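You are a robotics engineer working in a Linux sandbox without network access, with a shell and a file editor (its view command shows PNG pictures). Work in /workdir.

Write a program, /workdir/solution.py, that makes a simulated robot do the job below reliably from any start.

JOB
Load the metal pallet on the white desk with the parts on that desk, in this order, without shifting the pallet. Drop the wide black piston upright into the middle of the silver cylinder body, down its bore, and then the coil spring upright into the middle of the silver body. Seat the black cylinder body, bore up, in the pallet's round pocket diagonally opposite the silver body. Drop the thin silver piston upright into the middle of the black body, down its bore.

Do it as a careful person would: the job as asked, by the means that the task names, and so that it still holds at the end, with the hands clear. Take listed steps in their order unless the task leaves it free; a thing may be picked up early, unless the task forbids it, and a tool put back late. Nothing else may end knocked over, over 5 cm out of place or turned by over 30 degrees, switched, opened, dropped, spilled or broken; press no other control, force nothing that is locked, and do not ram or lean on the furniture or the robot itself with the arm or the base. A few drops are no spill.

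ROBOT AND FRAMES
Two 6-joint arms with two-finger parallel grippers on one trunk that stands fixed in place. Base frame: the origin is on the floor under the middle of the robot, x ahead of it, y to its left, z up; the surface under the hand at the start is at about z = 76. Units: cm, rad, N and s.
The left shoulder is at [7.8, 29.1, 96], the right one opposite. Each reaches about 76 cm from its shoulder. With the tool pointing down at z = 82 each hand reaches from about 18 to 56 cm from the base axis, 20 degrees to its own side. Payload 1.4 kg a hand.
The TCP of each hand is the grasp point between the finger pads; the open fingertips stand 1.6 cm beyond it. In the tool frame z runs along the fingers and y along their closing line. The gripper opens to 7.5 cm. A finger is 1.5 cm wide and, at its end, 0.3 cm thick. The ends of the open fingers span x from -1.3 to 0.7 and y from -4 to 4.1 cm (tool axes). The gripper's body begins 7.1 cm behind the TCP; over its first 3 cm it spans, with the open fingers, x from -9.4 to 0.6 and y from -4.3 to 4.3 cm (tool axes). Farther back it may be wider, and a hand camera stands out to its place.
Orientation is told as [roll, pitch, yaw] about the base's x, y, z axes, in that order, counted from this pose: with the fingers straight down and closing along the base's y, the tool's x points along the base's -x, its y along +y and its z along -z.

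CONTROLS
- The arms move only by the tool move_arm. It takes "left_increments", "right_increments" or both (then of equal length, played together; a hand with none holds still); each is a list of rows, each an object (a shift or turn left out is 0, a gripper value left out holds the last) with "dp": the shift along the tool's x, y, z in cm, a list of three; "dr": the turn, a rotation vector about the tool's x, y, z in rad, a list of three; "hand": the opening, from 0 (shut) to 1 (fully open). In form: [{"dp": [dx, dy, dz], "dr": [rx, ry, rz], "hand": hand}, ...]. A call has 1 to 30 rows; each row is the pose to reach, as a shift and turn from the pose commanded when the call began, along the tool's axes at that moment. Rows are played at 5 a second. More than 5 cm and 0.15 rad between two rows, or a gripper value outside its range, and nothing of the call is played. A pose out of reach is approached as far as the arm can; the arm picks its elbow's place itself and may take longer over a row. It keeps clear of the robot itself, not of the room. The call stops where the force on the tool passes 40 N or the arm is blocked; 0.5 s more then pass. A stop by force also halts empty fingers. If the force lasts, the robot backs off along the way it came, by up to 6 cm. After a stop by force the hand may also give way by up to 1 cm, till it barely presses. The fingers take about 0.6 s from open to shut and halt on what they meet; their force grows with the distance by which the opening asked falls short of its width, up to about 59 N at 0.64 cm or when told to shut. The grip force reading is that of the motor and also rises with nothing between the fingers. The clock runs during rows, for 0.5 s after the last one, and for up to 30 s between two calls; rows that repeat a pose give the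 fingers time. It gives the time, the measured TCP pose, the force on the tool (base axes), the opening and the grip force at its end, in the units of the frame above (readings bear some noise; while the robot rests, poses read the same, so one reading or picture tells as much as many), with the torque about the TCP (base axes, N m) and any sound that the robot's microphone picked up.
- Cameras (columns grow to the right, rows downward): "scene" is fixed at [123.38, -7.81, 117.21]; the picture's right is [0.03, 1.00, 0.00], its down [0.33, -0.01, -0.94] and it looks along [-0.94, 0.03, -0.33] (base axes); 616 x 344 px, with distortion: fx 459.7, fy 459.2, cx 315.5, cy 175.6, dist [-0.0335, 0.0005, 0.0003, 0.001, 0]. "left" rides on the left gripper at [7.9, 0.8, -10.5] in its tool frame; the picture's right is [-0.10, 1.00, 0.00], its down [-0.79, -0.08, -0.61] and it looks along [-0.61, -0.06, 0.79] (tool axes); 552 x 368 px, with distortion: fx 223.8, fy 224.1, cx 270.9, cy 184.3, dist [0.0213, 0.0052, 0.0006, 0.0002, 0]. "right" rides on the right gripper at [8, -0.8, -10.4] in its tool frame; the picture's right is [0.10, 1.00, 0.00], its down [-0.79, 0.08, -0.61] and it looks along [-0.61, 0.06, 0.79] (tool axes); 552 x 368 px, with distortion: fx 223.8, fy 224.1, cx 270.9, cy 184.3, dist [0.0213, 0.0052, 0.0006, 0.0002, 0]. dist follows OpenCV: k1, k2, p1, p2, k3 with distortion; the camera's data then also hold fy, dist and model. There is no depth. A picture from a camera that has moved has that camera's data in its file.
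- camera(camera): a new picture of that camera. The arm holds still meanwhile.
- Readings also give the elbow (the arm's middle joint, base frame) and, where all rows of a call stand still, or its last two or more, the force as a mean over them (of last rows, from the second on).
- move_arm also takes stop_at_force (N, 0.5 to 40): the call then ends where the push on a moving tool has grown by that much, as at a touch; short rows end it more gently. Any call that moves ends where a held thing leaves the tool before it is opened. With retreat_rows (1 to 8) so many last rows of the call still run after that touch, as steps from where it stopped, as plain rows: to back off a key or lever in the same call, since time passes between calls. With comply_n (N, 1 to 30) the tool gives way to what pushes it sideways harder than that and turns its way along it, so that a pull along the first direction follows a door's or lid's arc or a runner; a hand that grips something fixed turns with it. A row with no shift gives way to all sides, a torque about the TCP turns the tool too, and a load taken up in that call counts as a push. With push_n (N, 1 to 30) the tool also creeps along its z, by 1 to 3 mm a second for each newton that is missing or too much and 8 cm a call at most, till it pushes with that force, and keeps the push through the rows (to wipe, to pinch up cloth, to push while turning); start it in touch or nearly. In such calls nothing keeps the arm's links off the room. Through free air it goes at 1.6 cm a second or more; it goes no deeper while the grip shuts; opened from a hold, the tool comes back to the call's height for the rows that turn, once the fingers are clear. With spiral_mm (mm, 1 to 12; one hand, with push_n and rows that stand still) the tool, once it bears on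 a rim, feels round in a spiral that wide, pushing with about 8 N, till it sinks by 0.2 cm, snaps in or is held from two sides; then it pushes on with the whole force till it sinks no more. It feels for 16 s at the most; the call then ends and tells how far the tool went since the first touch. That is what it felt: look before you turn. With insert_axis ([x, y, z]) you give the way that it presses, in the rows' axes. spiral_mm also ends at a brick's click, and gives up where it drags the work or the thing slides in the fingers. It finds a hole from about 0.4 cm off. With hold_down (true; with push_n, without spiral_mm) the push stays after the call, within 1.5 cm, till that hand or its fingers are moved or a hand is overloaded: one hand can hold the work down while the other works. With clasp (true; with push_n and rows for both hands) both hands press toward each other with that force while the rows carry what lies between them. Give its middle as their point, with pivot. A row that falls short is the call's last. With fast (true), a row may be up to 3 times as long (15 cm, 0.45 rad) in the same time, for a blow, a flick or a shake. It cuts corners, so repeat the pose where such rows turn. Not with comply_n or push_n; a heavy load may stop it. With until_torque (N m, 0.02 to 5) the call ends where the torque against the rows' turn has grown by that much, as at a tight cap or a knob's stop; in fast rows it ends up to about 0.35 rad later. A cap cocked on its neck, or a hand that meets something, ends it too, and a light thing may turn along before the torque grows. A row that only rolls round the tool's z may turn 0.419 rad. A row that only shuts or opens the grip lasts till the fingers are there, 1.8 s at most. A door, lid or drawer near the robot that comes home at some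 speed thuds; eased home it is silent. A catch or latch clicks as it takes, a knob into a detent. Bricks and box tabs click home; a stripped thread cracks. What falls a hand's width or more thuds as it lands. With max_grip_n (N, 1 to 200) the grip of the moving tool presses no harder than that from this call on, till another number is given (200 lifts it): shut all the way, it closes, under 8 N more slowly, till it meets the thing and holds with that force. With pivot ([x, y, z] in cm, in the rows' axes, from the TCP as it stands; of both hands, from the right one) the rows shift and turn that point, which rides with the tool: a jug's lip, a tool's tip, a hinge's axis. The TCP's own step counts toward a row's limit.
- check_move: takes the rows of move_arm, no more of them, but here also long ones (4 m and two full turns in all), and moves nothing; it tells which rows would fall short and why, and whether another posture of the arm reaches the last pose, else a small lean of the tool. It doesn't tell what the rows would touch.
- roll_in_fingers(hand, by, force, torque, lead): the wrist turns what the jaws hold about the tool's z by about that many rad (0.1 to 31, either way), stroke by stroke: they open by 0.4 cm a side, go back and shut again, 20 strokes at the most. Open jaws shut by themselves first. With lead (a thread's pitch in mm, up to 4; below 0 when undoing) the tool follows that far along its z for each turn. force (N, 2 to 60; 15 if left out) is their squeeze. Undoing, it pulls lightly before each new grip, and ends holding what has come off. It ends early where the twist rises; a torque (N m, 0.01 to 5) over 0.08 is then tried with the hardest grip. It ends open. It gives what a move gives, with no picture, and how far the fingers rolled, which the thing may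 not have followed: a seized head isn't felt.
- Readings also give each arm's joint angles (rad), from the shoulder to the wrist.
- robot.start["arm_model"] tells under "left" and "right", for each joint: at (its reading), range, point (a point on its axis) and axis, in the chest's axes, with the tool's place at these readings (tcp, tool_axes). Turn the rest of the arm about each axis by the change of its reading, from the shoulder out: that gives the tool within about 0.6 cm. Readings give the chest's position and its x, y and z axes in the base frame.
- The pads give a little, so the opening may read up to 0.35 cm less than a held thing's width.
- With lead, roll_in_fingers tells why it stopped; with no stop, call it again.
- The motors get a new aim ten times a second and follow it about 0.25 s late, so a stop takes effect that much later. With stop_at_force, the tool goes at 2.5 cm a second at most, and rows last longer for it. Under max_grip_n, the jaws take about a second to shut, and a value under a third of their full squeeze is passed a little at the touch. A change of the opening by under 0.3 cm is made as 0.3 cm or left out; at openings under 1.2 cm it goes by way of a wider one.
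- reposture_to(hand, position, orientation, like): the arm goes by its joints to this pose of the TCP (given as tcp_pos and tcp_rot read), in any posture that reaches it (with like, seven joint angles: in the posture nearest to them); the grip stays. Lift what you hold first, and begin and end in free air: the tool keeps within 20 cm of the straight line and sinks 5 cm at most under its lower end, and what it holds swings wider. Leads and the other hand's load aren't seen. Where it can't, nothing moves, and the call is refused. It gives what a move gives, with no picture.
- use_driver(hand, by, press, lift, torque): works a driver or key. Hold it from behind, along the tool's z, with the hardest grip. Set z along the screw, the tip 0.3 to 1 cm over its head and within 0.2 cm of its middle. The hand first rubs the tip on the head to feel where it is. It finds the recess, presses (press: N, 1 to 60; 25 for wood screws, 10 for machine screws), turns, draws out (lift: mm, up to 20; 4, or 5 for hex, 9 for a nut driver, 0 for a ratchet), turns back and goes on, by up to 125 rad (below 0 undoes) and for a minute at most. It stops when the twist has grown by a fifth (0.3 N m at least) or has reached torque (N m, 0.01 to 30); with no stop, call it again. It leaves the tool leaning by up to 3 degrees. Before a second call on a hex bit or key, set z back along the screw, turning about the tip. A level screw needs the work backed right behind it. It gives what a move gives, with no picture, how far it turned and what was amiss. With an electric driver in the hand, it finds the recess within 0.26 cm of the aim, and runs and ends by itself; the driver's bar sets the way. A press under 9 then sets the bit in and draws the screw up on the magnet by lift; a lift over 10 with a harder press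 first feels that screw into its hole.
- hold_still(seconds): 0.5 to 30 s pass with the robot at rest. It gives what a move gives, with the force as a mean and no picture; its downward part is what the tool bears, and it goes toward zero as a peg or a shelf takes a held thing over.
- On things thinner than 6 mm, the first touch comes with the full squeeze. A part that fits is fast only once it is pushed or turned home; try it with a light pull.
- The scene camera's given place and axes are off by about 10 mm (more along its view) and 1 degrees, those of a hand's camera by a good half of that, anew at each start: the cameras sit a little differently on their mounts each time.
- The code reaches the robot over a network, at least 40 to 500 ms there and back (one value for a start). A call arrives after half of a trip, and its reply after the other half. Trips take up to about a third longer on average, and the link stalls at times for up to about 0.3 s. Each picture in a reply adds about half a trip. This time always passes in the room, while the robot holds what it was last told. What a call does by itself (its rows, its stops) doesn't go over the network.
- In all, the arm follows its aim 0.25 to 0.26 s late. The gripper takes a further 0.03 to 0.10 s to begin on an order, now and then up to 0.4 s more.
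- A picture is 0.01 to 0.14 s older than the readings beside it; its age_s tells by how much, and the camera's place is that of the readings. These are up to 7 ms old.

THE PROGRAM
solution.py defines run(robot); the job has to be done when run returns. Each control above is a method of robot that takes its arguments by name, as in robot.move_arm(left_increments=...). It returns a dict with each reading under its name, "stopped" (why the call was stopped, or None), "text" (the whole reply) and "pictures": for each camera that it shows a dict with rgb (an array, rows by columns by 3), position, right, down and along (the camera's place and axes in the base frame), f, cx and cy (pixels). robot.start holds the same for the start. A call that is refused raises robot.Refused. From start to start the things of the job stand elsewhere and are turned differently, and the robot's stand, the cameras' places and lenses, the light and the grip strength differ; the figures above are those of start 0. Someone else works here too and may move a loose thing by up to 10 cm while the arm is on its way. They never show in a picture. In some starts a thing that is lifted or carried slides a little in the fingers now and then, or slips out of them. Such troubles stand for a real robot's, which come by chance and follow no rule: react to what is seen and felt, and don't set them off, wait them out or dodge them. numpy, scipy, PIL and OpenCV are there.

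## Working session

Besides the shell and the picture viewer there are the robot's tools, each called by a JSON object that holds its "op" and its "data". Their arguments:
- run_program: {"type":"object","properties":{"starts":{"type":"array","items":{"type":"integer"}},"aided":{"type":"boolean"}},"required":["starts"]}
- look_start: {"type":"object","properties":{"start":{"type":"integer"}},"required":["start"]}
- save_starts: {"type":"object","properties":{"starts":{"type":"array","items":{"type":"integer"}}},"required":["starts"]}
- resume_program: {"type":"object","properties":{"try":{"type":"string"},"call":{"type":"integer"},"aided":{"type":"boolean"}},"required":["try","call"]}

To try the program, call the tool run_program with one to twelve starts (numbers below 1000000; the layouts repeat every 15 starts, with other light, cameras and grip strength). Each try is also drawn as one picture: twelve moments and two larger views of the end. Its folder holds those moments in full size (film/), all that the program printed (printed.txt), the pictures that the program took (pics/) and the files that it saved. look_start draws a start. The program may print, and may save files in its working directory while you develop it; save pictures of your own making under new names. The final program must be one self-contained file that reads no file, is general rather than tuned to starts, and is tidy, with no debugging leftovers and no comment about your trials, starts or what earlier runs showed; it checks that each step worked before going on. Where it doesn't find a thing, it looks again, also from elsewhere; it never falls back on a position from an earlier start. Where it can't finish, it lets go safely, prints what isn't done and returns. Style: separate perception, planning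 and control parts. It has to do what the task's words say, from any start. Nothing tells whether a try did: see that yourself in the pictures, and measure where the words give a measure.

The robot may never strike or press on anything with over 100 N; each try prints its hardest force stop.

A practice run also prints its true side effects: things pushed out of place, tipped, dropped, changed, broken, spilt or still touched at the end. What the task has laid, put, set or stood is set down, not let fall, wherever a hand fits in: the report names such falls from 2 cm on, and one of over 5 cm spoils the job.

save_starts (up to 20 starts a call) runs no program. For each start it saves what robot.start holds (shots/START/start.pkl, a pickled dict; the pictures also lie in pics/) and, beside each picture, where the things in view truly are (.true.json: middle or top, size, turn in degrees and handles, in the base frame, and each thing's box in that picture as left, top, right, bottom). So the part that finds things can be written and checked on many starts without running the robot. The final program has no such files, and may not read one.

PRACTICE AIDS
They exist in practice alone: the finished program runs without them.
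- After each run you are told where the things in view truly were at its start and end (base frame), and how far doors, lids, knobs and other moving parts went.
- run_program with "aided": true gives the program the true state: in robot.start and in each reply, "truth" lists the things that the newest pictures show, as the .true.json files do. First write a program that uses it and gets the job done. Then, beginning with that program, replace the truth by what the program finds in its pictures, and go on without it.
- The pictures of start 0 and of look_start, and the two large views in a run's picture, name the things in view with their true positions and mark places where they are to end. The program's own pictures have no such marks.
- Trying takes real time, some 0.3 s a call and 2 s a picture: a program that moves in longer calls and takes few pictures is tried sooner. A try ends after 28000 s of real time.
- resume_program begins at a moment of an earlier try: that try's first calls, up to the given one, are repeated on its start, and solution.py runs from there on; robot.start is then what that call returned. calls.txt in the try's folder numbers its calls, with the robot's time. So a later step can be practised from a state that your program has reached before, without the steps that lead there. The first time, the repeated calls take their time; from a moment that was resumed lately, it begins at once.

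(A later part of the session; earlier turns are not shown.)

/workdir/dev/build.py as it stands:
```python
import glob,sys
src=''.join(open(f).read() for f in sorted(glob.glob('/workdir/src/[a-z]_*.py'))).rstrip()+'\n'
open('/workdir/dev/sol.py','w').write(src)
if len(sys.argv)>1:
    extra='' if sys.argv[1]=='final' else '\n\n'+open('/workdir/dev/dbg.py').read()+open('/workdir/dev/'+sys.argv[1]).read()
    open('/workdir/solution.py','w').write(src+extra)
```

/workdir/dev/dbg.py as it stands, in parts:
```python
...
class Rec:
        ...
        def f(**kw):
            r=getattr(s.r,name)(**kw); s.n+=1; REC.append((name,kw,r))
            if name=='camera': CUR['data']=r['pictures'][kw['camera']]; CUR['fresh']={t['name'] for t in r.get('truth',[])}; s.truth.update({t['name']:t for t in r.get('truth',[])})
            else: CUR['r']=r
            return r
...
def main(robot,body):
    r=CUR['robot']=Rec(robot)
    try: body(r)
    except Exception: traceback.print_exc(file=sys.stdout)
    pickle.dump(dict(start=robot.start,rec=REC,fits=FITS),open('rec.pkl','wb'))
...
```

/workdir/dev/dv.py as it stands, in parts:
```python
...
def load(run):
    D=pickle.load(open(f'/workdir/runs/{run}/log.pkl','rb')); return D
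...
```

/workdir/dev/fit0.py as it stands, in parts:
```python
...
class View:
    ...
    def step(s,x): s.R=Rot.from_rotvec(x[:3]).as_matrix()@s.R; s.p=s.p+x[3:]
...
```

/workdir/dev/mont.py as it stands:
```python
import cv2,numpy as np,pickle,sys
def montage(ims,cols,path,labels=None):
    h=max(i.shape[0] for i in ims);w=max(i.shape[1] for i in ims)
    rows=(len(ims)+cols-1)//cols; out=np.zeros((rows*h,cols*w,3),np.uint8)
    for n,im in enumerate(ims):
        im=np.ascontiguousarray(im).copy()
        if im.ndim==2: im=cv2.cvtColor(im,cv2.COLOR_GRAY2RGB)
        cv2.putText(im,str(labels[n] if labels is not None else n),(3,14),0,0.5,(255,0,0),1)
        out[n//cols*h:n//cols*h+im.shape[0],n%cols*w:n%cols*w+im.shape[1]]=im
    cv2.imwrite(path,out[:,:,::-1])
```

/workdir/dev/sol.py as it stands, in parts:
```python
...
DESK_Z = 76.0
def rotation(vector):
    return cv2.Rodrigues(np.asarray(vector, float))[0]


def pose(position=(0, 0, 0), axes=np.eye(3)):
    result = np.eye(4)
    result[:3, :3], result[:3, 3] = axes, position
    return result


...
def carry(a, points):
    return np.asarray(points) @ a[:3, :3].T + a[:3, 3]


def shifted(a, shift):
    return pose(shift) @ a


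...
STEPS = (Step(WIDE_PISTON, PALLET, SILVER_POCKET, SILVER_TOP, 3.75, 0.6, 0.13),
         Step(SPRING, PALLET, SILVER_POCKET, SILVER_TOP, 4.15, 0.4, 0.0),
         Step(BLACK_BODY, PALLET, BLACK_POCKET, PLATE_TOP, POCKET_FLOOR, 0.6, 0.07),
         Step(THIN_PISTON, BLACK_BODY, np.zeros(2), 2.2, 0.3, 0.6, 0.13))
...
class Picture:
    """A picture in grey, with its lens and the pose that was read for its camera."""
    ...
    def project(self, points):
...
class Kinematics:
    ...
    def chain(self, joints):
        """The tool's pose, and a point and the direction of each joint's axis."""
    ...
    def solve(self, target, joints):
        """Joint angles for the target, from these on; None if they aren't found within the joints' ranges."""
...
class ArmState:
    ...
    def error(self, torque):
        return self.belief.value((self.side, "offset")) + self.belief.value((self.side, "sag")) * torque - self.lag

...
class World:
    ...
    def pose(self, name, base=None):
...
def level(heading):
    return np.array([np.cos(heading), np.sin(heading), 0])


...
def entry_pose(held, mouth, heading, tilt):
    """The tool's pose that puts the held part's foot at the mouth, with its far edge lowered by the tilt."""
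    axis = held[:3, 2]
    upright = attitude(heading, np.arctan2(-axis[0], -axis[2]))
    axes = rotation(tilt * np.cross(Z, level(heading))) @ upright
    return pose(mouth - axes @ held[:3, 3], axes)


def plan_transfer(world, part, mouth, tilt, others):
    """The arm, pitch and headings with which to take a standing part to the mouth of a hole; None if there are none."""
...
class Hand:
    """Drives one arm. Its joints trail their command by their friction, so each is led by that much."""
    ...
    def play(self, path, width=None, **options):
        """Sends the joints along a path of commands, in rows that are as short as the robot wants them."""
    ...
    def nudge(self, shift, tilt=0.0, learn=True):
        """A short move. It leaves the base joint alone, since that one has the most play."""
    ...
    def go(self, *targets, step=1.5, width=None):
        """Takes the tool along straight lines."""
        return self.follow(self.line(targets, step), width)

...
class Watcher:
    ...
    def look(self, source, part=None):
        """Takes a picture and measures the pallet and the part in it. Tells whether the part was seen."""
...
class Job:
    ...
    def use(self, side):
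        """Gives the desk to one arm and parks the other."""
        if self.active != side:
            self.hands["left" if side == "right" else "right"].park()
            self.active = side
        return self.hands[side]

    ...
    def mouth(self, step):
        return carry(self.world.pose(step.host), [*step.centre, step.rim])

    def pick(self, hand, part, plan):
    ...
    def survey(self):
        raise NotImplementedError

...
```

```bash
cd /workdir/dev; cat > x3.py <<'EOF'
def rates_of(hand,point):
    tool,points,axes=hand.arm.kinematics.chain(hand.arm.joints+hand.arm.error(hand.arm.torque))
    return np.c_[np.cross(axes,point-points),axes@tool[:3,1]]
def body(r):
    job=Job(r); job.survey(); world=job.world; step=STEPS[0]; part=step.part; CUR['step']=step
    plan=plan_transfer(world,part,job.mouth(step),step.tilt,[t for t in job.watcher.known if t is not part])
    hand=job.use(plan.side); job.pick(hand,part,plan); CUR['g']=0
    H=plan.place_heading; R=rotation(H*Z); ahead=level(H); side=np.cross(Z,ahead)
    def entry(off,tf,ts):
        t=entry_pose(world.pose(part,hand.side),job.mouth(step)+R@off,H,tf); c=job.mouth(step)+R@off
        return pose(c,rotation(-ts*ahead))@pose(-c)@t
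    def offset(): return R.T@(world.pose(part)[:3,3]-job.mouth(step))
    hand.go(shifted(hand.tool(),(DESK_Z+7.2-world.pose(part)[2,3])*Z),entry(np.array([0,0,2.5]),plan.tilt,0)); job.watcher.look(hand.side,part)
    hand.go(entry(np.array([0,0,.7]),plan.tilt,0)); job.watcher.look(hand.side,part)
    def sweep(err,tf,ts,dither,pre,back=0.35):
        st=np.array([err[0]-back,err[1]-0.1*np.sign(ts),0.6]); hand.go(entry(st+[0,0,.3],tf,ts))
        hand.nudge(R@(st-offset()))
        tr=[offset()]
        J=rates_of(hand,world.pose(part)[:3,3]); L=np.linalg.norm(J[3,:3]); q0=hand.arm.joints; o0=offset()
        def joints(o):
            d=np.zeros(6); d[1:5]=np.linalg.solve(J[1:5].T,np.r_[R@(o-o0),0]); return q0+d
        lead=hand.aim-hand.arm.joints; lead[1:5]=hand.bias[1:5]+Hand.FRICTION[1:5]*[1,0,-1,0]; lead[3]-=pre/L
        a=np.array([err[0]-back,err[1],0.05]); dirn=np.array([0.59,0,-0.81]); k=0
        for call in range(6):
            rows=[]
            for i in range(8):
                q=joints(a+dirn*0.25*max(0,k/8-0.3))+lead; q[4]+=dither*[1,0,-1,0][i%4]; rows.append(q); k+=1
            hand.play(rows); tr.append(offset())
            if tr[-1][2]<-0.33 or tr[-1][0]-err[0]>0.45: break
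        ok=tr[-1][2]<-0.33
        P_('T',(tf,ts,dither,pre),'err',err,'OK ' if ok else 'no ',' '.join('(%.1f %.1f %.1f)'%tuple(t*10) for t in tr),'ax',R.T@world.pose(part)[:3,2])
        hand.nudge((0.7-offset()[2])*Z,learn=False)
        return ok
    for cfg in CFG:
        n=0
        for e in ERR: n+=sweep(e,*cfg)
        P_('cfg',cfg,n,len(ERR)); job.watcher.look(hand.side,part)
ERR=[(0,0),(0,.1),(0,-.1),(0,.2),(0,-.2),(.15,.15),(-.15,-.15),(0,.3),(0,-.3)]
CFG=[(0.13,0,0,0.5),(0.13,0,0.03,0.5),(0.03,0,0,0.5),(0.03,0,0.03,0.5),(0.0,0.15,0.03,0.5),(-0.05,0,0.03,0.5)]
def run(robot): main(robot,body)
Job.survey=aided_survey
class Quiet:
    def __init__(s): s.f=open('log.txt','w')
    def write(s,t): s.f.write(t); s.f.flush()
def P_(*a): print('[%d]'%CUR['robot'].n,*a,file=CUR.setdefault('out',None) or CUR.__setitem__('out',Quiet()) or CUR['out'])
EOF
python build.py x3.py
```

```text
(no output)
```

{"op": "run_program", "data": {"starts": [6], "aided": true}}

```text
start 6: the program ran to its end; ended at 698 s after 384 calls; force stops 0; side effects: piston black is still touched; picture: runs/011_start6/film.png
truly, at the start (base frame, cm): wide piston middle [47.7, -11.9, 77.0], turned 0.0 degrees; wide-bore cylinder body middle [67.6, -23.4, 80.7], turned 135.0 degrees; coil spring middle [49.5, -8.9, 76.7], turned 132.0 degrees; narrow-bore cylinder body middle [62.9, -5.4, 77.1], turned -28.0 degrees; pallet 04 front right pocket top [71.1, -10.6, 79.4], turned 135.0 degrees; thin piston middle [58.8, 3.7, 77.0], turned 60.0 degrees; laptop middle [41.2, -42.3, 77.2], turned -139.0 degrees; network plug middle [55.0, -27.3, 77.4], turned -139.0 degrees; enter key middle [37.1, -49.8, 78.5], slid to -0.0 (shut 0.0, open 0.2); laptop lid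 middle [52.9, -55.8, 91.0], turned to 112.0 degrees (shut 0.0, open 130.0); workpiece pallet middle [69.4, -17.0, 78.0], turned 135.0 degrees
truly, at the end (base frame, cm): wide piston middle [67.8, -24.0, 83.1], turned -31.0 degrees; wide-bore cylinder body middle [67.6, -23.5, 80.7], turned 138.0 degrees; coil spring middle [49.5, -8.9, 76.7], turned 132.0 degrees; narrow-bore cylinder body middle [62.9, -5.4, 77.1], turned -28.0 degrees; pallet 04 front right pocket top [71.1, -10.6, 79.4], turned 135.0 degrees; thin piston middle [58.8, 3.7, 77.0], turned 60.0 degrees; workpiece pallet middle [69.4, -17.0, 78.0], turned 135.0 degrees; network plug middle [55.0, -27.3, 77.4], turned -139.0 degrees; network cable middle [72.5, -6.7, 75.0]; work sheet middle [96.2, -32.2, 76.0], its own corners [[114.2, -29.8, 76.0], [99.9, -14.4, 76.0], [78.1, -34.7, 76.0], [92.5, -50.1, 76.0]], 100% lying open; charging lead middle [63.9, -54.0, 76.4]; laptop middle [41.2, -42.3, 77.2], turned -139.0 degrees; laptop lid middle [52.9, -55.8, 91.0], turned to 112.0 degrees (shut 0.0, open 130.0); enter key middle [37.1, -49.8, 78.5], slid to -0.0 (shut 0.0, open 0.2)
truly, parts that move: enter key slides from 0 (shut) to 2 (open) mm: -0 at the start, -0 to -0 on the way, -0 at the end; laptop lid turns from 0 (shut) to 130 (open) degrees: 112 at the start, 112 to 112 on the way, 112 at the end
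```

```bash
cd /workdir; grep -E " T | cfg|held" runs/011_start6/log.txt | cut -c1-230
```

```text
[26] r wide black  q 0.96 sup 39 inn [  0.9   0.6   0.4   8.  -25.4  -0.2] held [1.81 0.03 2.34] ax [-0.78 -0.01 -0.63] sd [0.68 0.34 0.27 8.53 8.95] err [ 0.57  1.78 -0.25] tilt 0/1
[28] r wide black  q 0.98 sup 25 inn [ 0.5  0.2 -0.1  2.2 -6.1 -0.2] held [1.8  0.03 2.36] ax [-0.77 -0.01 -0.63] sd [0.59 0.3  0.25 6.62 7.5 ] err [ 0.76  1.31 -0.07] tilt 0/2
[30] r wide black  q 0.97 sup 47 inn [ 0.4  0.2 -0.1 -1.4 -2.5 -0.1] held [1.79 0.02 2.38] ax [-0.77 -0.01 -0.63] sd [0.55 0.28 0.25 5.53 6.46] err [ 2.16  0.94 -0.43] tilt 9/7
[32] r wide black  q 0.95 sup 30 inn [ 0.1  0.  -0.  -2.5 -1.2  0. ] held [1.79 0.02 2.39] ax [-0.77 -0.   -0.63] sd [0.52 0.27 0.24 4.87 5.83] err [ 2.26  1.14 -0.82] tilt 9/8
[38] T (0.13, 0, 0, 0.5) err (0, 0) OK  (-3.4 0.3 9.3) (2.1 0.2 2.2) (1.9 -0.1 0.1) (3.0 -0.1 -2.7) (4.1 -0.6 -6.3) ax [ 0.12 -0.01  0.99]
[44] T (0.13, 0, 0, 0.5) err (0, 0.1) no  (-3.4 1.5 6.4) (2.5 2.7 4.2) (2.3 2.8 0.5) (5.8 2.9 0.8) ax [ 0.1  -0.01  1.  ]
[51] T (0.13, 0, 0, 0.5) err (0, -0.1) no  (-2.5 -0.4 7.5) (3.9 -1.3 6.9) (3.0 -1.5 1.5) (3.9 -1.7 0.9) (6.6 -1.9 0.3) ax [0.11 0.   0.99]
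[58] T (0.13, 0, 0, 0.5) err (0, 0.2) no  (-4.4 2.7 5.7) (1.9 2.6 5.4) (2.2 2.7 1.2) (3.7 2.7 0.7) (6.2 2.8 1.1) ax [ 0.1  -0.01  0.99]
[65] T (0.13, 0, 0, 0.5) err (0, -0.2) no  (-2.4 -2.2 9.1) (2.4 -3.8 5.6) (1.7 -4.1 0.1) (3.8 -4.3 0.5) (6.7 -4.3 0.4) ax [0.1  0.01 1.  ]
[71] T (0.13, 0, 0, 0.5) err (0.15, 0.15) OK  (-5.4 2.2 1.6) (-0.1 1.8 -0.0) (2.6 1.7 -0.8) (3.0 1.7 -4.1) ax [ 0.12 -0.01  0.99]
[78] T (0.13, 0, 0, 0.5) err (-0.15, -0.15) no  (-5.2 -2.2 5.1) (0.2 -2.3 3.3) (0.8 -2.4 0.4) (2.4 -2.4 0.4) (5.0 -2.4 0.4) ax [0.1  0.   0.99]
[84] T (0.13, 0, 0, 0.5) err (0, 0.3) no  (-1.6 3.3 10.4) (1.4 3.2 2.3) (2.8 3.2 0.2) (4.7 3.4 0.6) ax [ 0.1  -0.01  0.99]
[90] T (0.13, 0, 0, 0.5) err (0, -0.3) no  (-3.6 -3.8 5.7) (3.0 -3.9 6.2) (3.3 -4.1 0.5) (5.4 -4.2 0.7) ax [0.12 0.01 0.99]
[91] cfg (0.13, 0, 0, 0.5) 2 9
[92] r wide black  q 0.94 sup 29 inn [ 0.2  0.1 -0.  -2.1 -3.1 -0. ] held [1.78 0.02 2.4 ] ax [-0.77 -0.   -0.64] sd [0.5  0.25 0.24 4.47 5.48] err [ 2.27  0.47 -0.27] tilt 9/7
[97] T (0.13, 0, 0.03, 0.5) err (0, 0) no  (-4.9 -0.0 5.3) (2.3 1.0 4.4) (3.8 1.0 0.8) (6.4 1.0 -0.1) ax [ 0.1  -0.01  0.99]
[103] T (0.13, 0, 0.03, 0.5) err (0, 0.1) no  (-2.2 1.5 9.4) (3.2 2.1 2.2) (4.2 1.9 0.3) (7.0 1.8 0.4) ax [ 0.1 -0.   1. ]
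[108] T (0.13, 0, 0.03, 0.5) err (0, -0.1) no  (-3.3 -0.5 7.5) (2.4 -2.0 2.1) (5.8 -1.8 0.1) ax [ 0.1  -0.    0.99]
[114] T (0.13, 0, 0.03, 0.5) err (0, 0.2) no  (-1.9 2.4 6.4) (2.4 2.4 2.7) (3.6 3.0 0.8) (6.8 3.4 0.6) ax [ 0.09 -0.01  1.  ]
[120] T (0.13, 0, 0.03, 0.5) err (0, -0.2) no  (-0.4 -2.3 13.2) (0.4 -2.9 0.0) (4.4 -3.6 0.9) (6.7 -4.9 0.5) ax [0.1  0.01 1.  ]
[126] T (0.13, 0, 0.03, 0.5) err (0.15, 0.15) no  (-2.8 2.5 6.0) (3.8 2.9 2.4) (5.1 3.5 0.0) (8.1 3.5 0.4) ax [ 0.1  -0.02  1.  ]
[133] T (0.13, 0, 0.03, 0.5) err (-0.15, -0.15) OK  (-3.7 -1.3 7.7) (-0.5 -1.4 0.4) (1.4 -1.9 0.1) (2.0 -1.3 -2.9) (3.6 -1.6 -3.9) ax [0.1  0.01 0.99]
[138] T (0.13, 0, 0.03, 0.5) err (0, 0.3) no  (-5.5 4.0 4.8) (1.7 6.0 2.8) (5.4 5.9 1.7) ax [ 0.1  -0.02  0.99]
[144] T (0.13, 0, 0.03, 0.5) err (0, -0.3) no  (-3.5 -4.7 9.0) (2.1 -4.0 1.9) (3.4 -4.2 0.2) (6.6 -4.5 0.3) ax [0.1  0.01 0.99]
[145] cfg (0.13, 0, 0.03, 0.5) 1 9
[146] r wide black  q 0.92 sup 28 inn [ 0.3  0.1 -0.1 -1.6 -2.7 -0. ] held [1.77 0.02 2.41] ax [-0.77 -0.   -0.64] sd [0.48 0.25 0.24 4.19 5.25] err [ 3.26  1.07 -0.96] tilt 8/6
[152] T (0.03, 0, 0, 0.5) err (0, 0) OK  (-3.5 0.9 7.2) (2.4 0.8 4.6) (1.3 0.8 0.1) (2.7 0.8 -1.3) (3.2 0.8 -6.6) ax [ 0.03 -0.01  1.  ]
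[158] T (0.03, 0, 0, 0.5) err (0, 0.1) OK  (-1.7 0.2 9.3) (1.1 0.9 2.5) (0.5 0.9 -1.1) (1.6 0.9 -4.4) ax [ 0.01 -0.01  1.  ]
[165] T (0.03, 0, 0, 0.5) err (0, -0.1) OK  (-4.4 -1.6 6.3) (0.5 -1.6 2.7) (0.9 -1.6 -1.0) (2.9 -1.6 -2.5) (3.7 -1.4 -5.5) ax [0.03 0.   1.  ]
[172] T (0.03, 0, 0, 0.5) err (0, 0.2) no  (-3.2 2.1 7.4) (1.1 2.6 2.1) (1.8 2.8 -0.6) (4.1 2.9 -0.7) (6.5 2.8 -0.8) ax [ 0. -0.  1.]
[179] T (0.03, 0, 0, 0.5) err (0, -0.2) no  (-1.6 -3.9 10.9) (3.1 -3.1 4.9) (4.5 -3.1 3.1) (4.5 -3.1 -0.8) (7.4 -3.7 -0.5) ax [0.01 0.01 1.  ]
[186] T (0.03, 0, 0, 0.5) err (0.15, 0.15) no  (-1.8 2.8 5.1) (1.0 2.8 2.4) (2.0 2.8 -0.4) (4.0 2.7 -0.8) (6.8 2.7 -0.8) ax [ 0.   -0.01  1.  ]
[192] T (0.03, 0, 0, 0.5) err (-0.15, -0.15) no  (-4.0 -1.8 9.5) (-0.1 -1.8 2.9) (0.0 -1.8 -0.9) (3.1 -1.8 -1.3) ax [0.01 0.01 1.  ]
[199] T (0.03, 0, 0, 0.5) err (0, 0.3) no  (-3.4 4.6 5.9) (-0.1 4.3 -0.4) (0.9 4.4 -0.8) (3.0 4.1 -0.5) (5.9 4.2 -0.9) ax [ 0.01 -0.01  1.  ]
[205] T (0.03, 0, 0, 0.5) err (0, -0.3) no  (-5.9 -4.9 4.5) (1.2 -4.6 3.0) (2.3 -4.7 1.1) (4.9 -4.8 -0.5) ax [0.01 0.02 1.  ]
[206] cfg (0.03, 0, 0, 0.5) 3 9
[207] r wide black  q 0.95 sup 31 inn [ 0.4  0.2 -0.1 -1.3 -0.9 -0.1] held [1.76 0.02 2.43] ax [-0.77  0.   -0.64] sd [0.46 0.24 0.24 4.   5.07] err [ 2.63  1.3  -0.24] tilt 3/2
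[212] T (0.03, 0, 0.03, 0.5) err (0, 0) no  (-3.2 1.0 8.6) (1.9 1.7 1.6) (2.8 1.3 -0.3) (4.8 1.1 -1.0) ax [ 0.   -0.01  1.  ]
[219] T (0.03, 0, 0.03, 0.5) err (0, 0.1) OK  (-2.7 1.4 7.1) (2.1 2.4 4.5) (1.7 3.2 -0.7) (4.3 2.6 -3.1) (5.4 2.8 -4.1) ax [0. 0. 1.]
[225] T (0.03, 0, 0.03, 0.5) err (0, -0.1) no  (-5.0 -1.8 6.4) (1.7 -0.1 0.9) (3.0 -0.2 -0.7) (5.7 -0.7 -0.8) ax [ 0.01 -0.    1.  ]
[231] T (0.03, 0, 0.03, 0.5) err (0, 0.2) no  (-5.2 1.4 4.4) (1.9 3.5 1.5) (3.0 4.8 0.4) (5.3 5.2 -0.6) ax [ 0.01 -0.01  1.  ]
[237] T (0.03, 0, 0.03, 0.5) err (0, -0.2) no  (-4.0 -2.0 5.6) (1.7 -3.2 3.2) (4.3 -4.3 1.1) (6.5 -4.4 -0.6) ax [0.01 0.01 1.  ]
[244] T (0.03, 0, 0.03, 0.5) err (0.15, 0.15) no  (-1.8 1.3 5.8) (2.2 3.5 3.9) (3.8 3.5 1.0) (5.6 4.7 -0.8) (8.4 5.2 -0.6) ax [ 0.   -0.02  1.  ]
[251] T (0.03, 0, 0.03, 0.5) err (-0.15, -0.15) no  (-3.8 -1.4 9.5) (0.3 -1.7 3.7) (0.8 -1.9 -0.4) (2.8 -1.9 -0.8) (5.3 -2.2 -0.8) ax [-0.    0.01  1.  ]
[257] T (0.03, 0, 0.03, 0.5) err (0, 0.3) no  (-6.1 5.3 4.4) (0.4 4.4 -0.8) (2.9 5.3 -0.0) (4.5 5.3 -1.0) ax [ 0.   -0.02  1.  ]
[263] T (0.03, 0, 0.03, 0.5) err (0, -0.3) no  (-1.5 -4.8 10.3) (0.9 -3.5 0.3) (2.7 -3.8 -0.8) (4.9 -3.2 -1.1) ax [-0.01  0.01  1.  ]
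[264] cfg (0.03, 0, 0.03, 0.5) 1 9
[265] r wide black  q 0.88 sup 26 inn [ 0.1  0.  -0.  -1.4 -1.1  0. ] held [1.76 0.02 2.43] ax [-0.77  0.   -0.64] sd [0.45 0.24 0.24 3.84 4.93] err [ 3.12  0.46 -0.15] tilt 2/1
[270] T (0.0, 0.15, 0.03, 0.5) err (0, 0) OK  (-3.8 -1.4 7.3) (1.4 2.0 0.5) (2.4 1.5 -1.5) (3.7 1.6 -3.8) ax [-0.01  0.14  0.99]
[277] T (0.0, 0.15, 0.03, 0.5) err (0, 0.1) OK  (-3.5 1.4 6.5) (1.3 3.2 0.8) (3.5 3.3 -0.1) (4.5 3.3 -1.0) (5.2 3.3 -4.3) ax [-0.01  0.14  0.99]
[283] T (0.0, 0.15, 0.03, 0.5) err (0, -0.1) OK  (-3.2 -1.8 6.7) (0.8 -1.6 3.1) (2.7 -1.8 0.3) (3.4 -3.3 -3.3) ax [-0.02  0.16  0.99]
[289] T (0.0, 0.15, 0.03, 0.5) err (0, 0.2) no  (-4.9 1.4 5.4) (0.8 3.9 2.3) (2.4 5.2 -0.1) (5.3 5.5 -0.1) ax [-0.02  0.13  0.99]
[295] T (0.0, 0.15, 0.03, 0.5) err (0, -0.2) no  (-5.2 -3.8 4.2) (2.3 -2.4 3.1) (3.6 -2.7 1.4) (4.7 -3.6 -0.8) ax [-0.02  0.16  0.99]
[302] T (0.0, 0.15, 0.03, 0.5) err (0.15, 0.15) no  (-2.6 1.9 5.8) (3.6 2.9 5.4) (4.7 3.1 -0.2) (5.9 3.9 -0.5) (8.3 3.7 0.4) ax [-0.03  0.13  0.99]
[309] T (0.0, 0.15, 0.03, 0.5) err (-0.15, -0.15) OK  (-3.7 -3.3 8.9) (-0.9 -1.5 1.9) (0.1 -2.3 -0.5) (1.4 -1.8 -3.2) (2.6 -2.2 -4.7) ax [-0.03  0.15  0.99]
[316] T (0.0, 0.15, 0.03, 0.5) err (0, 0.3) no  (-3.4 2.6 8.4) (1.5 5.2 1.2) (2.4 6.0 -0.2) (4.2 6.5 -0.3) (7.3 6.5 -0.1) ax [-0.02  0.13  0.99]
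[323] T (0.0, 0.15, 0.03, 0.5) err (0, -0.3) OK  (-5.4 -4.6 5.4) (1.2 -2.3 2.3) (2.7 -2.2 -0.9) (4.1 -2.7 -2.1) (5.9 -2.6 -4.4) ax [-0.01  0.15  0.99]
[324] cfg (0.0, 0.15, 0.03, 0.5) 5 9
[325] r wide black  q 0.95 sup 29 inn [ 0.1  0.  -0.  -0.6  0.2 -0. ] held [1.75 0.02 2.43] ax [-0.77  0.   -0.64] sd [0.44 0.23 0.24 3.72 4.82] err [ 2.85  0.94 -0.87] tilt 9/9
[330] T (-0.05, 0, 0.03, 0.5) err (0, 0) no  (-2.9 -0.7 6.9) (1.2 -0.3 2.1) (3.4 -0.3 0.6) (5.3 0.0 -1.5) ax [-0.07 -0.    1.  ]
[337] T (-0.05, 0, 0.03, 0.5) err (0, 0.1) no  (-4.0 2.5 5.2) (1.9 2.0 4.2) (1.8 2.1 -0.5) (4.0 2.2 -0.4) (6.5 2.1 -1.1) ax [-0.08 -0.    1.  ]
[344] T (-0.05, 0, 0.03, 0.5) err (0, -0.1) OK  (-4.9 -1.3 5.3) (1.1 -1.2 3.1) (2.5 -1.3 0.7) (3.1 -0.9 -2.1) (4.1 -0.9 -5.5) ax [-0.07  0.    1.  ]
[350] T (-0.05, 0, 0.03, 0.5) err (0, 0.2) no  (-3.0 2.2 8.7) (1.7 3.7 1.9) (3.1 4.2 -0.1) (4.6 4.7 -0.9) ax [-0.07 -0.01  1.  ]
[356] T (-0.05, 0, 0.03, 0.5) err (0, -0.2) OK  (-3.2 -2.8 7.8) (1.2 -3.0 1.8) (2.2 -3.1 -0.6) (2.5 -2.6 -4.7) ax [-0.07  0.01  1.  ]
[362] T (-0.05, 0, 0.03, 0.5) err (0.15, 0.15) no  (-2.4 3.5 5.4) (4.1 2.5 3.2) (4.8 3.1 -0.1) (6.9 3.2 -0.8) ax [-0.07 -0.01  1.  ]
[369] T (-0.05, 0, 0.03, 0.5) err (-0.15, -0.15) no  (-5.3 -1.4 6.5) (-0.2 -2.3 2.2) (1.4 -2.8 0.1) (3.0 -2.3 -0.3) (6.4 -1.5 -0.6) ax [-0.08  0.01  1.  ]
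[376] T (-0.05, 0, 0.03, 0.5) err (0, 0.3) no  (-4.2 3.6 6.2) (1.1 5.1 2.0) (2.7 5.7 1.5) (3.8 5.7 -0.8) (6.7 5.5 -0.4) ax [-0.09 -0.02  1.  ]
[382] T (-0.05, 0, 0.03, 0.5) err (0, -0.3) no  (-3.2 -3.4 7.7) (1.9 -3.7 3.9) (3.4 -4.5 0.2) (5.3 -4.5 -0.5) ax [-0.07  0.01  1.  ]
[383] cfg (-0.05, 0, 0.03, 0.5) 2 9
[384] r wide black  q 0.75 sup 29 inn [ 0.   0.   0.  -0.  -1.5 -0. ] held [1.75 0.02 2.43] ax [-0.77  0.   -0.64] sd [0.43 0.22 0.23 3.65 4.76] err [3.17 1.34 0.08] tilt 2/4
```

```bash
cd /workdir/dev; sed -i 's/Hand.FRICTION\[1:5\]\*\[1,0,-1,0\]; lead\[3\]-=pre\/L/Hand.FRICTION[1:5]*[1,0,0,0]; lead[3]+=pre\/L/; s/^CFG=.*/CFG=[(0.13,0,0,0.5),(0.13,0,0.04,0.5),(0.03,0,0,0.5),(0.03,0,0.04,0.5),(0.03,0,0.04,1.0),(0.0,0.15,0.04,0.5),(-0.05,0,0.04,0.5)]/' x3.py; python build.py x3.py
```

```text
(no output)
```

{"op": "run_program", "data": {"starts": [6], "aided": true}}

```text
start 6: the program ran to its end; ended at 1046 s after 539 calls; force stops 0; side effects: piston black is still touched; picture: runs/012_start6/film.png
truly, at the start (base frame, cm): wide piston middle [47.7, -11.9, 77.0], turned 0.0 degrees; wide-bore cylinder body middle [67.6, -23.4, 80.7], turned 135.0 degrees; coil spring middle [49.5, -8.9, 76.7], turned 132.0 degrees; narrow-bore cylinder body middle [62.9, -5.4, 77.1], turned -28.0 degrees; pallet 04 front right pocket top [71.1, -10.6, 79.4], turned 135.0 degrees; thin piston middle [58.8, 3.7, 77.0], turned 60.0 degrees; laptop middle [41.2, -42.3, 77.2], turned -139.0 degrees; network plug middle [55.0, -27.3, 77.4], turned -139.0 degrees; enter key middle [37.1, -49.8, 78.5], slid to -0.0 (shut 0.0, open 0.2); laptop lid middle [52.9, -55.8, 91.0], turned to 112.0 degrees (shut 0.0, open 130.0); workpiece pallet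 middle [69.4, -17.0, 78.0], turned 135.0 degrees
truly, at the end (base frame, cm): wide piston middle [67.9, -24.0, 83.1], turned -31.0 degrees; wide-bore cylinder body middle [67.6, -23.5, 80.7], turned 132.0 degrees; coil spring middle [49.5, -8.9, 76.7], turned 132.0 degrees; narrow-bore cylinder body middle [62.9, -5.4, 77.1], turned -28.0 degrees; pallet 04 front right pocket top [71.1, -10.7, 79.4], turned 135.0 degrees; thin piston middle [58.8, 3.7, 77.0], turned 60.0 degrees; workpiece pallet middle [69.3, -17.0, 78.0], turned 135.0 degrees; network plug middle [55.0, -27.3, 77.4], turned -139.0 degrees; network cable middle [72.5, -6.7, 75.0]; charging lead middle [63.9, -54.0, 76.4]; work sheet middle [96.2, -32.2, 76.0], its own corners [[114.2, -29.8, 76.0], [99.9, -14.4, 76.0], [78.1, -34.7, 76.0], [92.5, -50.1, 76.0]], 100% lying open; laptop middle [41.2, -42.3, 77.2], turned -139.0 degrees; laptop lid middle [52.9, -55.8, 91.0], turned to 112.0 degrees (shut 0.0, open 130.0); enter key middle [37.1, -49.8, 78.5], slid to -0.0 (shut 0.0, open 0.2)
truly, parts that move: enter key slides from 0 (shut) to 2 (open) mm: -0 at the start, -0 to -0 on the way, -0 at the end; laptop lid turns from 0 (shut) to 130 (open) degrees: 112 at the start, 112 to 112 on the way, 112 at the end
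```

```bash
cd /workdir; grep -E " T | cfg" runs/012_start6/log.txt | sed 's/.* err //' | cut -c1-200
```

```text
(0, 0) OK  (-3.7 -0.0 7.3) (-6.0 -0.6 -0.1) (-4.6 -0.7 -0.1) (-2.4 -0.7 -0.7) (-0.8 -0.7 -1.1) (0.7 -0.7 -4.9) ax [ 0.14 -0.01  0.99]
(0, 0.1) OK  (-1.8 2.2 8.6) (-6.0 2.1 0.3) (-5.0 2.2 0.1) (-2.9 1.9 -0.1) (0.6 2.0 -0.6) (1.6 1.8 -2.1) (1.4 1.5 -14.4) ax [ 0.14 -0.01  0.99]
(0, -0.1) OK  (-1.9 -0.6 9.7) (-5.3 -1.2 0.2) (-3.1 -1.4 -0.2) (-0.2 -2.0 -0.9) (0.9 -2.0 -1.3) (0.7 -2.2 -10.6) ax [0.13 0.01 0.99]
(0, 0.2) OK  (-3.7 2.5 5.8) (-5.8 2.7 0.1) (-4.7 2.7 0.2) (-3.0 2.7 -0.0) (0.3 2.8 -0.3) (2.5 2.4 -0.8) (1.0 2.2 -11.3) ax [ 0.14 -0.01  0.99]
(0, -0.2) OK  (-2.7 -2.0 7.2) (-5.8 -2.2 0.3) (-3.4 -2.7 0.1) (-2.1 -2.6 -0.0) (1.0 -2.5 -0.6) (0.6 -2.2 -10.7) ax [0.15 0.01 0.99]
(0.15, 0.15) OK  (-3.9 2.3 5.5) (-2.9 1.3 0.2) (-2.3 1.5 -0.1) (1.2 1.5 -0.7) (1.2 1.5 -4.8) ax [ 0.15 -0.01  0.99]
(-0.15, -0.15) OK  (-5.7 -1.6 4.2) (-6.9 -2.3 0.8) (-5.9 -2.4 0.7) (-2.6 -2.5 0.3) (0.9 -2.8 -0.0) (2.6 -2.6 -0.7) (1.1 -2.4 -9.2) ax [0.14 0.   0.99]
(0, 0.3) no  (-4.7 5.7 4.8) (-6.6 4.7 0.8) (-4.1 4.7 0.6) (-0.5 4.3 0.6) (1.1 4.1 0.9) (3.3 4.1 0.8) (5.8 4.1 1.3) ax [ 0.12 -0.01  0.99]
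(0, -0.3) no  (-2.6 -4.1 6.6) (-4.7 -4.1 0.8) (-4.5 -4.0 0.7) (-2.0 -4.0 0.4) (-1.1 -3.8 0.6) (2.9 -3.5 0.5) (4.5 -3.4 0.8) ax [0.12 0.01 0.99]
[106] cfg (0.13, 0, 0, 0.5) 7 9
(0, 0) OK  (-4.1 -0.1 6.7) (-6.2 1.0 -0.5) (-3.7 0.9 -0.8) (-1.9 0.8 -1.2) (0.3 0.8 -5.4) ax [ 0.13 -0.01  0.99]
(0, 0.1) OK  (-4.9 1.6 6.9) (-5.4 1.9 -0.3) (-3.2 2.3 -0.4) (0.8 2.1 -0.5) (-0.3 2.5 -6.4) ax [ 0.14 -0.    0.99]
(0, -0.1) OK  (-4.5 -1.5 5.3) (-4.7 -1.1 0.4) (-2.7 -0.4 -0.8) (-0.0 -0.6 -1.7) (0.8 -1.3 -6.3) ax [ 0.14 -0.01  0.99]
(0, 0.2) OK  (-4.0 2.4 5.0) (-4.5 4.1 -0.1) (-2.3 4.2 -0.2) (-0.4 4.0 -1.3) (1.3 3.2 -3.0) (0.2 4.0 -8.5) ax [ 0.13 -0.01  0.99]
(0, -0.2) OK  (-3.0 -2.8 9.3) (-4.7 -1.5 -0.1) (-2.5 -2.4 -0.0) (0.6 -2.4 -1.4) (-0.7 -2.4 -7.7) ax [ 0.14 -0.    0.99]
(0.15, 0.15) OK  (-2.6 1.3 5.3) (-3.5 1.1 -0.1) (-1.0 2.1 -0.2) (1.5 2.4 -2.0) (0.8 1.5 -7.0) ax [ 0.15 -0.    0.99]
(-0.15, -0.15) OK  (-5.2 -3.3 7.8) (-6.5 -1.6 -0.1) (-4.7 -1.7 -0.4) (-1.1 -1.7 -1.0) (0.6 -1.5 -2.0) (0.8 -2.3 -9.7) ax [0.13 0.   0.99]
(0, 0.3) OK  (-4.0 3.9 5.6) (-5.1 4.6 0.7) (-2.0 4.6 0.5) (-0.3 4.6 -0.5) (1.3 4.0 -2.0) (1.2 4.1 -7.8) ax [ 0.13 -0.01  0.99]
(0, -0.3) OK  (-2.5 -2.9 8.5) (-5.0 -1.8 -0.2) (-2.4 -2.2 -0.5) (-0.0 -1.1 -1.1) (-0.8 -2.4 -8.4) ax [0.13 0.   0.99]
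[173] cfg (0.13, 0, 0.04, 0.5) 9 9
(0, 0) OK  (-3.7 0.5 7.1) (-5.3 0.7 -0.4) (-4.9 0.7 -0.5) (-1.1 0.8 -1.2) (1.1 0.9 -1.2) (2.8 0.9 -1.3) (2.1 0.9 -12.8) ax [ 0.05 -0.01  1.  ]
(0, 0.1) OK  (-2.7 1.5 7.3) (-6.3 1.5 -0.5) (-3.6 1.7 -0.8) (-1.9 1.8 -0.8) (0.8 1.8 -1.2) (2.7 1.9 -1.1) (1.6 1.5 -11.6) ax [0.04 0.   1.  ]
(0, -0.1) OK  (-4.4 -1.6 5.3) (-6.1 -1.5 -0.7) (-3.2 -1.5 -0.3) (-1.8 -1.6 -0.8) (2.1 -1.9 -0.6) (3.6 -1.9 -1.1) (2.2 -1.8 -8.7) ax [0.03 0.   1.  ]
(0, 0.2) no  (-3.6 2.3 5.9) (-5.5 2.0 -0.5) (-3.9 2.0 -0.7) (0.0 1.9 -0.8) (1.8 1.9 -0.4) (3.2 1.9 -0.8) (4.9 1.9 -0.7) ax [ 0.02 -0.    1.  ]
(0, -0.2) no  (-4.9 -3.5 4.9) (-5.8 -3.3 -0.4) (-3.9 -3.3 -0.5) (-1.9 -3.3 -0.6) (0.2 -3.3 -0.8) (4.3 -3.4 -0.5) (4.7 -3.4 -0.5) ax [0.03 0.01 1.  ]
(0.15, 0.15) OK  (-3.1 2.1 6.8) (-1.9 2.2 -0.6) (-0.3 2.2 -1.0) (1.5 2.2 -1.0) (3.4 1.9 -1.2) (2.7 1.9 -9.2) ax [ 0.04 -0.01  1.  ]
(-0.15, -0.15) no  (-5.6 -2.0 5.5) (-7.7 -1.5 -0.2) (-4.3 -1.6 -0.7) (-3.3 -1.6 -0.8) (-0.2 -1.6 -1.0) (1.9 -1.5 -1.0) (3.7 -1.5 -1.3) ax [0.02 0.01 1.  ]
(0, 0.3) no  (-2.6 5.0 6.7) (-5.4 4.2 -0.2) (-4.8 4.2 -0.3) (-3.0 4.0 -0.9) (1.1 4.0 -1.0) (3.3 4.0 -0.5) (6.7 3.8 -0.9) ax [ 0.01 -0.    1.  ]
(0, -0.3) no  (-1.5 -3.9 9.3) (-5.8 -4.8 -0.5) (-5.2 -4.9 -0.7) (-2.4 -4.9 -0.5) (-0.2 -4.9 -0.8) (2.8 -4.9 -0.8) (4.9 -5.0 -0.8) ax [0.   0.02 1.  ]
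[254] cfg (0.03, 0, 0, 0.5) 4 9
(0, 0) OK  (-4.5 1.3 5.6) (-6.2 1.4 -0.3) (-4.2 2.0 -1.2) (-0.3 2.9 -0.7) (1.1 1.1 -1.2) (0.7 0.7 -8.3) ax [ 0.04 -0.01  1.  ]
(0, 0.1) OK  (-4.2 0.8 8.0) (-5.2 3.1 -0.5) (-1.2 3.7 -0.8) (0.6 2.8 -0.6) (1.9 2.0 -3.4) ax [0.03 0.01 1.  ]
(0, -0.1) OK  (-3.9 -3.2 4.2) (-5.6 -0.0 -0.9) (-2.4 -0.2 -0.3) (-0.8 -0.6 -0.6) (1.2 -0.6 -1.1) (0.9 -0.4 -9.4) ax [ 0.04 -0.    1.  ]
(0, 0.2) OK  (-3.5 1.7 6.3) (-5.8 3.9 -0.9) (-3.3 3.9 -1.0) (-0.6 5.7 -0.5) (1.8 4.4 -1.3) (0.8 4.4 -8.9) ax [ 0.04 -0.01  1.  ]
(0, -0.2) OK  (-4.3 -2.3 5.3) (-6.5 -1.6 -0.6) (-2.5 -2.4 -0.5) (-1.3 -2.4 -0.7) (1.4 -2.4 -1.6) (-0.2 -3.4 -9.0) ax [0.04 0.01 1.  ]
(0.15, 0.15) OK  (-1.6 3.8 6.4) (-3.4 3.9 -0.7) (-2.6 3.3 -0.5) (0.5 3.3 -1.0) (0.7 2.9 -6.7) ax [ 0.03 -0.01  1.  ]
(-0.15, -0.15) OK  (-5.9 -1.7 6.3) (-7.6 -1.5 -0.2) (-4.9 -1.4 -0.6) (-2.1 -1.1 -1.1) (0.4 -1.1 -0.9) (-0.4 -1.2 -7.8) ax [0.04 0.01 1.  ]
(0, 0.3) no  (-3.2 4.6 7.7) (-4.8 5.6 -0.4) (-3.2 6.1 -0.7) (-0.5 7.0 -0.4) (3.6 7.5 -0.5) (7.1 7.6 -0.4) ax [ 0.02 -0.02  1.  ]
(0, -0.3) OK  (-2.8 -3.7 7.8) (-6.0 -3.0 -0.6) (-3.8 -2.9 -0.8) (-0.4 -3.4 -0.6) (2.2 -1.9 -1.5) (-0.0 -2.8 -10.4) ax [0.04 0.01 1.  ]
[325] cfg (0.03, 0, 0.04, 0.5) 8 9
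(0, 0) OK  (-3.7 -0.0 7.8) (-6.5 3.0 -0.8) (-3.5 3.5 -1.1) (-1.5 4.1 -1.4) (1.0 4.1 -1.4) (-0.6 1.6 -10.1) ax [ 0.04 -0.    1.  ]
(0, 0.1) OK  (-2.3 1.0 6.8) (-6.9 2.7 -0.9) (-5.7 1.7 -1.0) (-3.7 2.7 -1.4) (0.2 2.8 -1.3) (-0.6 0.9 -10.1) ax [0.04 0.01 1.  ]
(0, -0.1) OK  (-4.0 -1.7 6.4) (-8.1 -0.6 -0.3) (-5.0 -0.7 -0.6) (-2.4 -1.4 -0.9) (-0.2 0.1 -1.5) (1.3 -0.3 -1.5) (0.0 -0.3 -11.0) ax [ 0.05 -0.01  1.  ]
(0, 0.2) OK  (-4.1 2.8 5.2) (-7.7 5.1 -0.6) (-6.2 5.3 -0.8) (-3.1 5.8 -0.8) (-0.3 4.3 -1.3) (2.2 3.2 -1.6) (0.3 3.2 -11.6) ax [ 0.05 -0.    1.  ]
(0, -0.2) OK  (-4.2 -2.2 5.7) (-7.2 -2.3 -0.7) (-5.6 -2.4 -0.9) (-1.3 -2.3 -1.2) (0.7 -1.6 -1.4) (0.7 -2.8 -4.1) ax [0.04 0.01 1.  ]
(0.15, 0.15) OK  (-3.3 2.0 5.2) (-6.3 4.0 -0.6) (-3.8 6.0 -1.1) (-1.3 3.4 -1.2) (1.2 3.7 -1.2) (-0.3 3.0 -10.2) ax [ 0.05 -0.01  1.  ]
(-0.15, -0.15) OK  (-6.5 -1.6 4.2) (-9.1 -1.2 -0.8) (-6.5 -1.0 -0.3) (-4.0 -1.5 -0.7) (-1.9 -0.8 -0.9) (0.8 -1.5 -1.8) (-0.6 -1.2 -10.7) ax [0.05 0.01 1.  ]
(0, 0.3) OK  (-4.7 4.3 5.5) (-6.8 4.4 -0.8) (-3.8 7.6 -0.6) (-0.8 7.6 -0.4) (0.4 7.0 -1.4) (-0.4 6.6 -7.5) ax [ 0.04 -0.01  1.  ]
(0, -0.3) OK  (-3.3 -4.5 6.0) (-8.0 -3.2 -0.2) (-5.7 -3.2 -0.9) (-1.5 -3.4 -1.2) (0.2 -3.4 -0.9) (-0.4 -3.6 -8.2) ax [0.04 0.01 1.  ]
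[401] cfg (0.03, 0, 0.04, 1.0) 9 9
(0, 0) OK  (-3.6 -0.2 4.6) (-4.2 0.6 1.4) (-3.1 1.4 0.3) (0.6 1.0 0.3) (-0.8 1.1 -6.8) ax [0.01 0.14 0.99]
(0, 0.1) no  (-2.6 -0.4 8.0) (-3.8 3.1 0.3) (-1.5 3.3 0.3) (0.4 3.9 -0.1) (3.4 4.2 -0.5) (5.7 5.7 -0.3) ax [-0.02  0.14  0.99]
(0, -0.1) OK  (-4.1 -3.5 6.2) (-4.3 -1.6 0.9) (-2.4 -1.2 -0.1) (0.1 -1.6 -0.9) (-0.2 -1.5 -8.9) ax [0.01 0.15 0.99]
(0, 0.2) no  (-3.7 2.6 5.6) (-4.4 3.4 0.3) (-2.7 4.7 0.0) (-0.2 5.2 -0.1) (3.1 6.1 -0.3) (5.6 6.0 0.2) ax [-0.01  0.13  0.99]
(0, -0.2) OK  (-4.7 -4.3 4.6) (-6.1 -4.0 0.9) (-3.6 -3.9 0.6) (-0.7 -3.7 -0.4) (2.3 -3.5 -1.0) (0.6 -3.3 -8.1) ax [0.01 0.16 0.99]
(0.15, 0.15) no  (-0.8 1.2 10.0) (-2.3 3.3 0.3) (-0.5 4.1 0.2) (2.1 4.7 -0.1) (5.0 4.8 -0.3) (6.1 5.4 -0.6) ax [-0.02  0.13  0.99]
(-0.15, -0.15) OK  (-4.2 -3.1 9.5) (-5.1 -2.4 0.6) (-3.4 -2.4 0.6) (-1.0 -3.9 -0.3) (1.8 -3.8 -1.3) (0.0 -3.1 -9.7) ax [0.01 0.16 0.99]
(0, 0.3) no  (-3.8 3.6 5.8) (-4.4 4.1 0.9) (-1.9 5.7 -0.2) (1.2 6.2 -0.4) (2.4 6.5 -0.6) (5.1 5.9 -0.5) ax [-0.01  0.14  0.99]
(0, -0.3) OK  (-2.0 -3.5 7.9) (-3.9 -4.3 0.3) (-2.3 -5.5 0.2) (0.0 -4.8 -0.6) (0.1 -4.8 -4.9) ax [-0.01  0.16  0.99]
[471] cfg (0.0, 0.15, 0.04, 0.5) 5 9
(0, 0) OK  (-3.1 -0.2 9.2) (-4.1 -0.3 -0.1) (-2.2 -1.1 -0.4) (1.5 -1.1 -0.4) (-1.4 -1.1 -8.6) ax [-0.03 -0.    1.  ]
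(0, 0.1) OK  (-3.0 1.4 7.2) (-4.4 2.9 -0.3) (-2.0 3.3 -0.7) (-0.5 3.3 -0.5) (-0.2 3.3 -6.2) ax [-0.04 -0.01  1.  ]
(0, -0.1) OK  (-4.2 -1.6 6.0) (-5.1 -1.5 -0.7) (-2.3 -0.8 -0.8) (0.2 0.1 -0.7) (-0.8 -0.5 -8.3) ax [-0.04 -0.    1.  ]
(0, 0.2) OK  (-4.5 1.5 5.7) (-4.1 3.9 0.3) (-2.0 5.8 -0.5) (0.3 5.8 -0.5) (0.4 4.4 -7.4) ax [-0.04 -0.    1.  ]
(0, -0.2) OK  (-3.5 -4.2 7.1) (-4.4 -1.6 -0.7) (-2.3 -2.1 -0.7) (1.1 -3.1 -0.7) (-0.1 -2.1 -7.1) ax [-0.05  0.    1.  ]
(0.15, 0.15) OK  (-2.7 2.4 6.0) (-4.0 3.6 -0.6) (-1.0 3.5 -0.2) (1.4 5.4 -0.1) (0.0 5.1 -7.0) ax [-0.04 -0.    1.  ]
(-0.15, -0.15) no  (-4.9 -2.3 7.0) (-6.3 -3.0 0.2) (-4.4 -2.6 -0.5) (-1.6 -3.3 -0.5) (1.2 -3.1 -0.5) (3.7 -3.9 -0.8) ax [-0.06  0.01  1.  ]
(0, 0.3) no  (-3.2 3.6 8.3) (-3.1 5.9 0.2) (-0.8 6.0 -0.1) (0.7 7.2 -0.6) (4.3 7.3 -0.2) (6.9 7.2 -0.6) ax [-0.07 -0.01  1.  ]
(0, -0.3) no  (-1.7 -3.3 9.0) (-4.2 -2.3 -0.2) (-1.9 -2.8 -0.6) (-0.2 -2.9 -0.6) (3.3 -4.4 -0.9) (5.8 -4.5 -0.9) ax [-0.06  0.01  1.  ]
[538] cfg (-0.05, 0, 0.04, 0.5) 6 9
```

```bash
cd /workdir/dev; cat > v2.py <<'EOF'
from dv import *
def crop(f,h,size=150,half=1.9):
    p=Picture(f['data']); c=carry(f['post'],[0,0,h/2]); uv=p.project(c); r=half*p.focal[0]/c[2]; s=size/2/r
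    M=np.array([[s,0,size/2-s*uv[0]],[0,s,size/2-s*uv[1]]])
    im=cv2.warpAffine(f['data']['rgb'],M,(size,size),flags=cv2.INTER_CUBIC)
    return im[::-1,::-1] if f['source']!='scene' else im
if __name__=='__main__':
    ims=[];lab=[]
    for run in ['008_start5']+['009_start%d'%i for i in (0,1,2,3,4,6)]:
        D=pickle.load(open(f'../runs/{run}/rec.pkl','rb'))
        F=[f for f in D['fits'] if f['name']==sys.argv[1]][:8]
        for f in F: ims.append(crop(f,2.1,170)); lab.append('%d %.2f'%(f['n'],f['q']))
        while len(ims)%8: ims.append(np.zeros((170,170,3),'u1')); lab.append('')
    montage(ims,8,'../view/a.png',lab)
EOF
python v2.py "thin silver piston"
```

```text
(no output)
```

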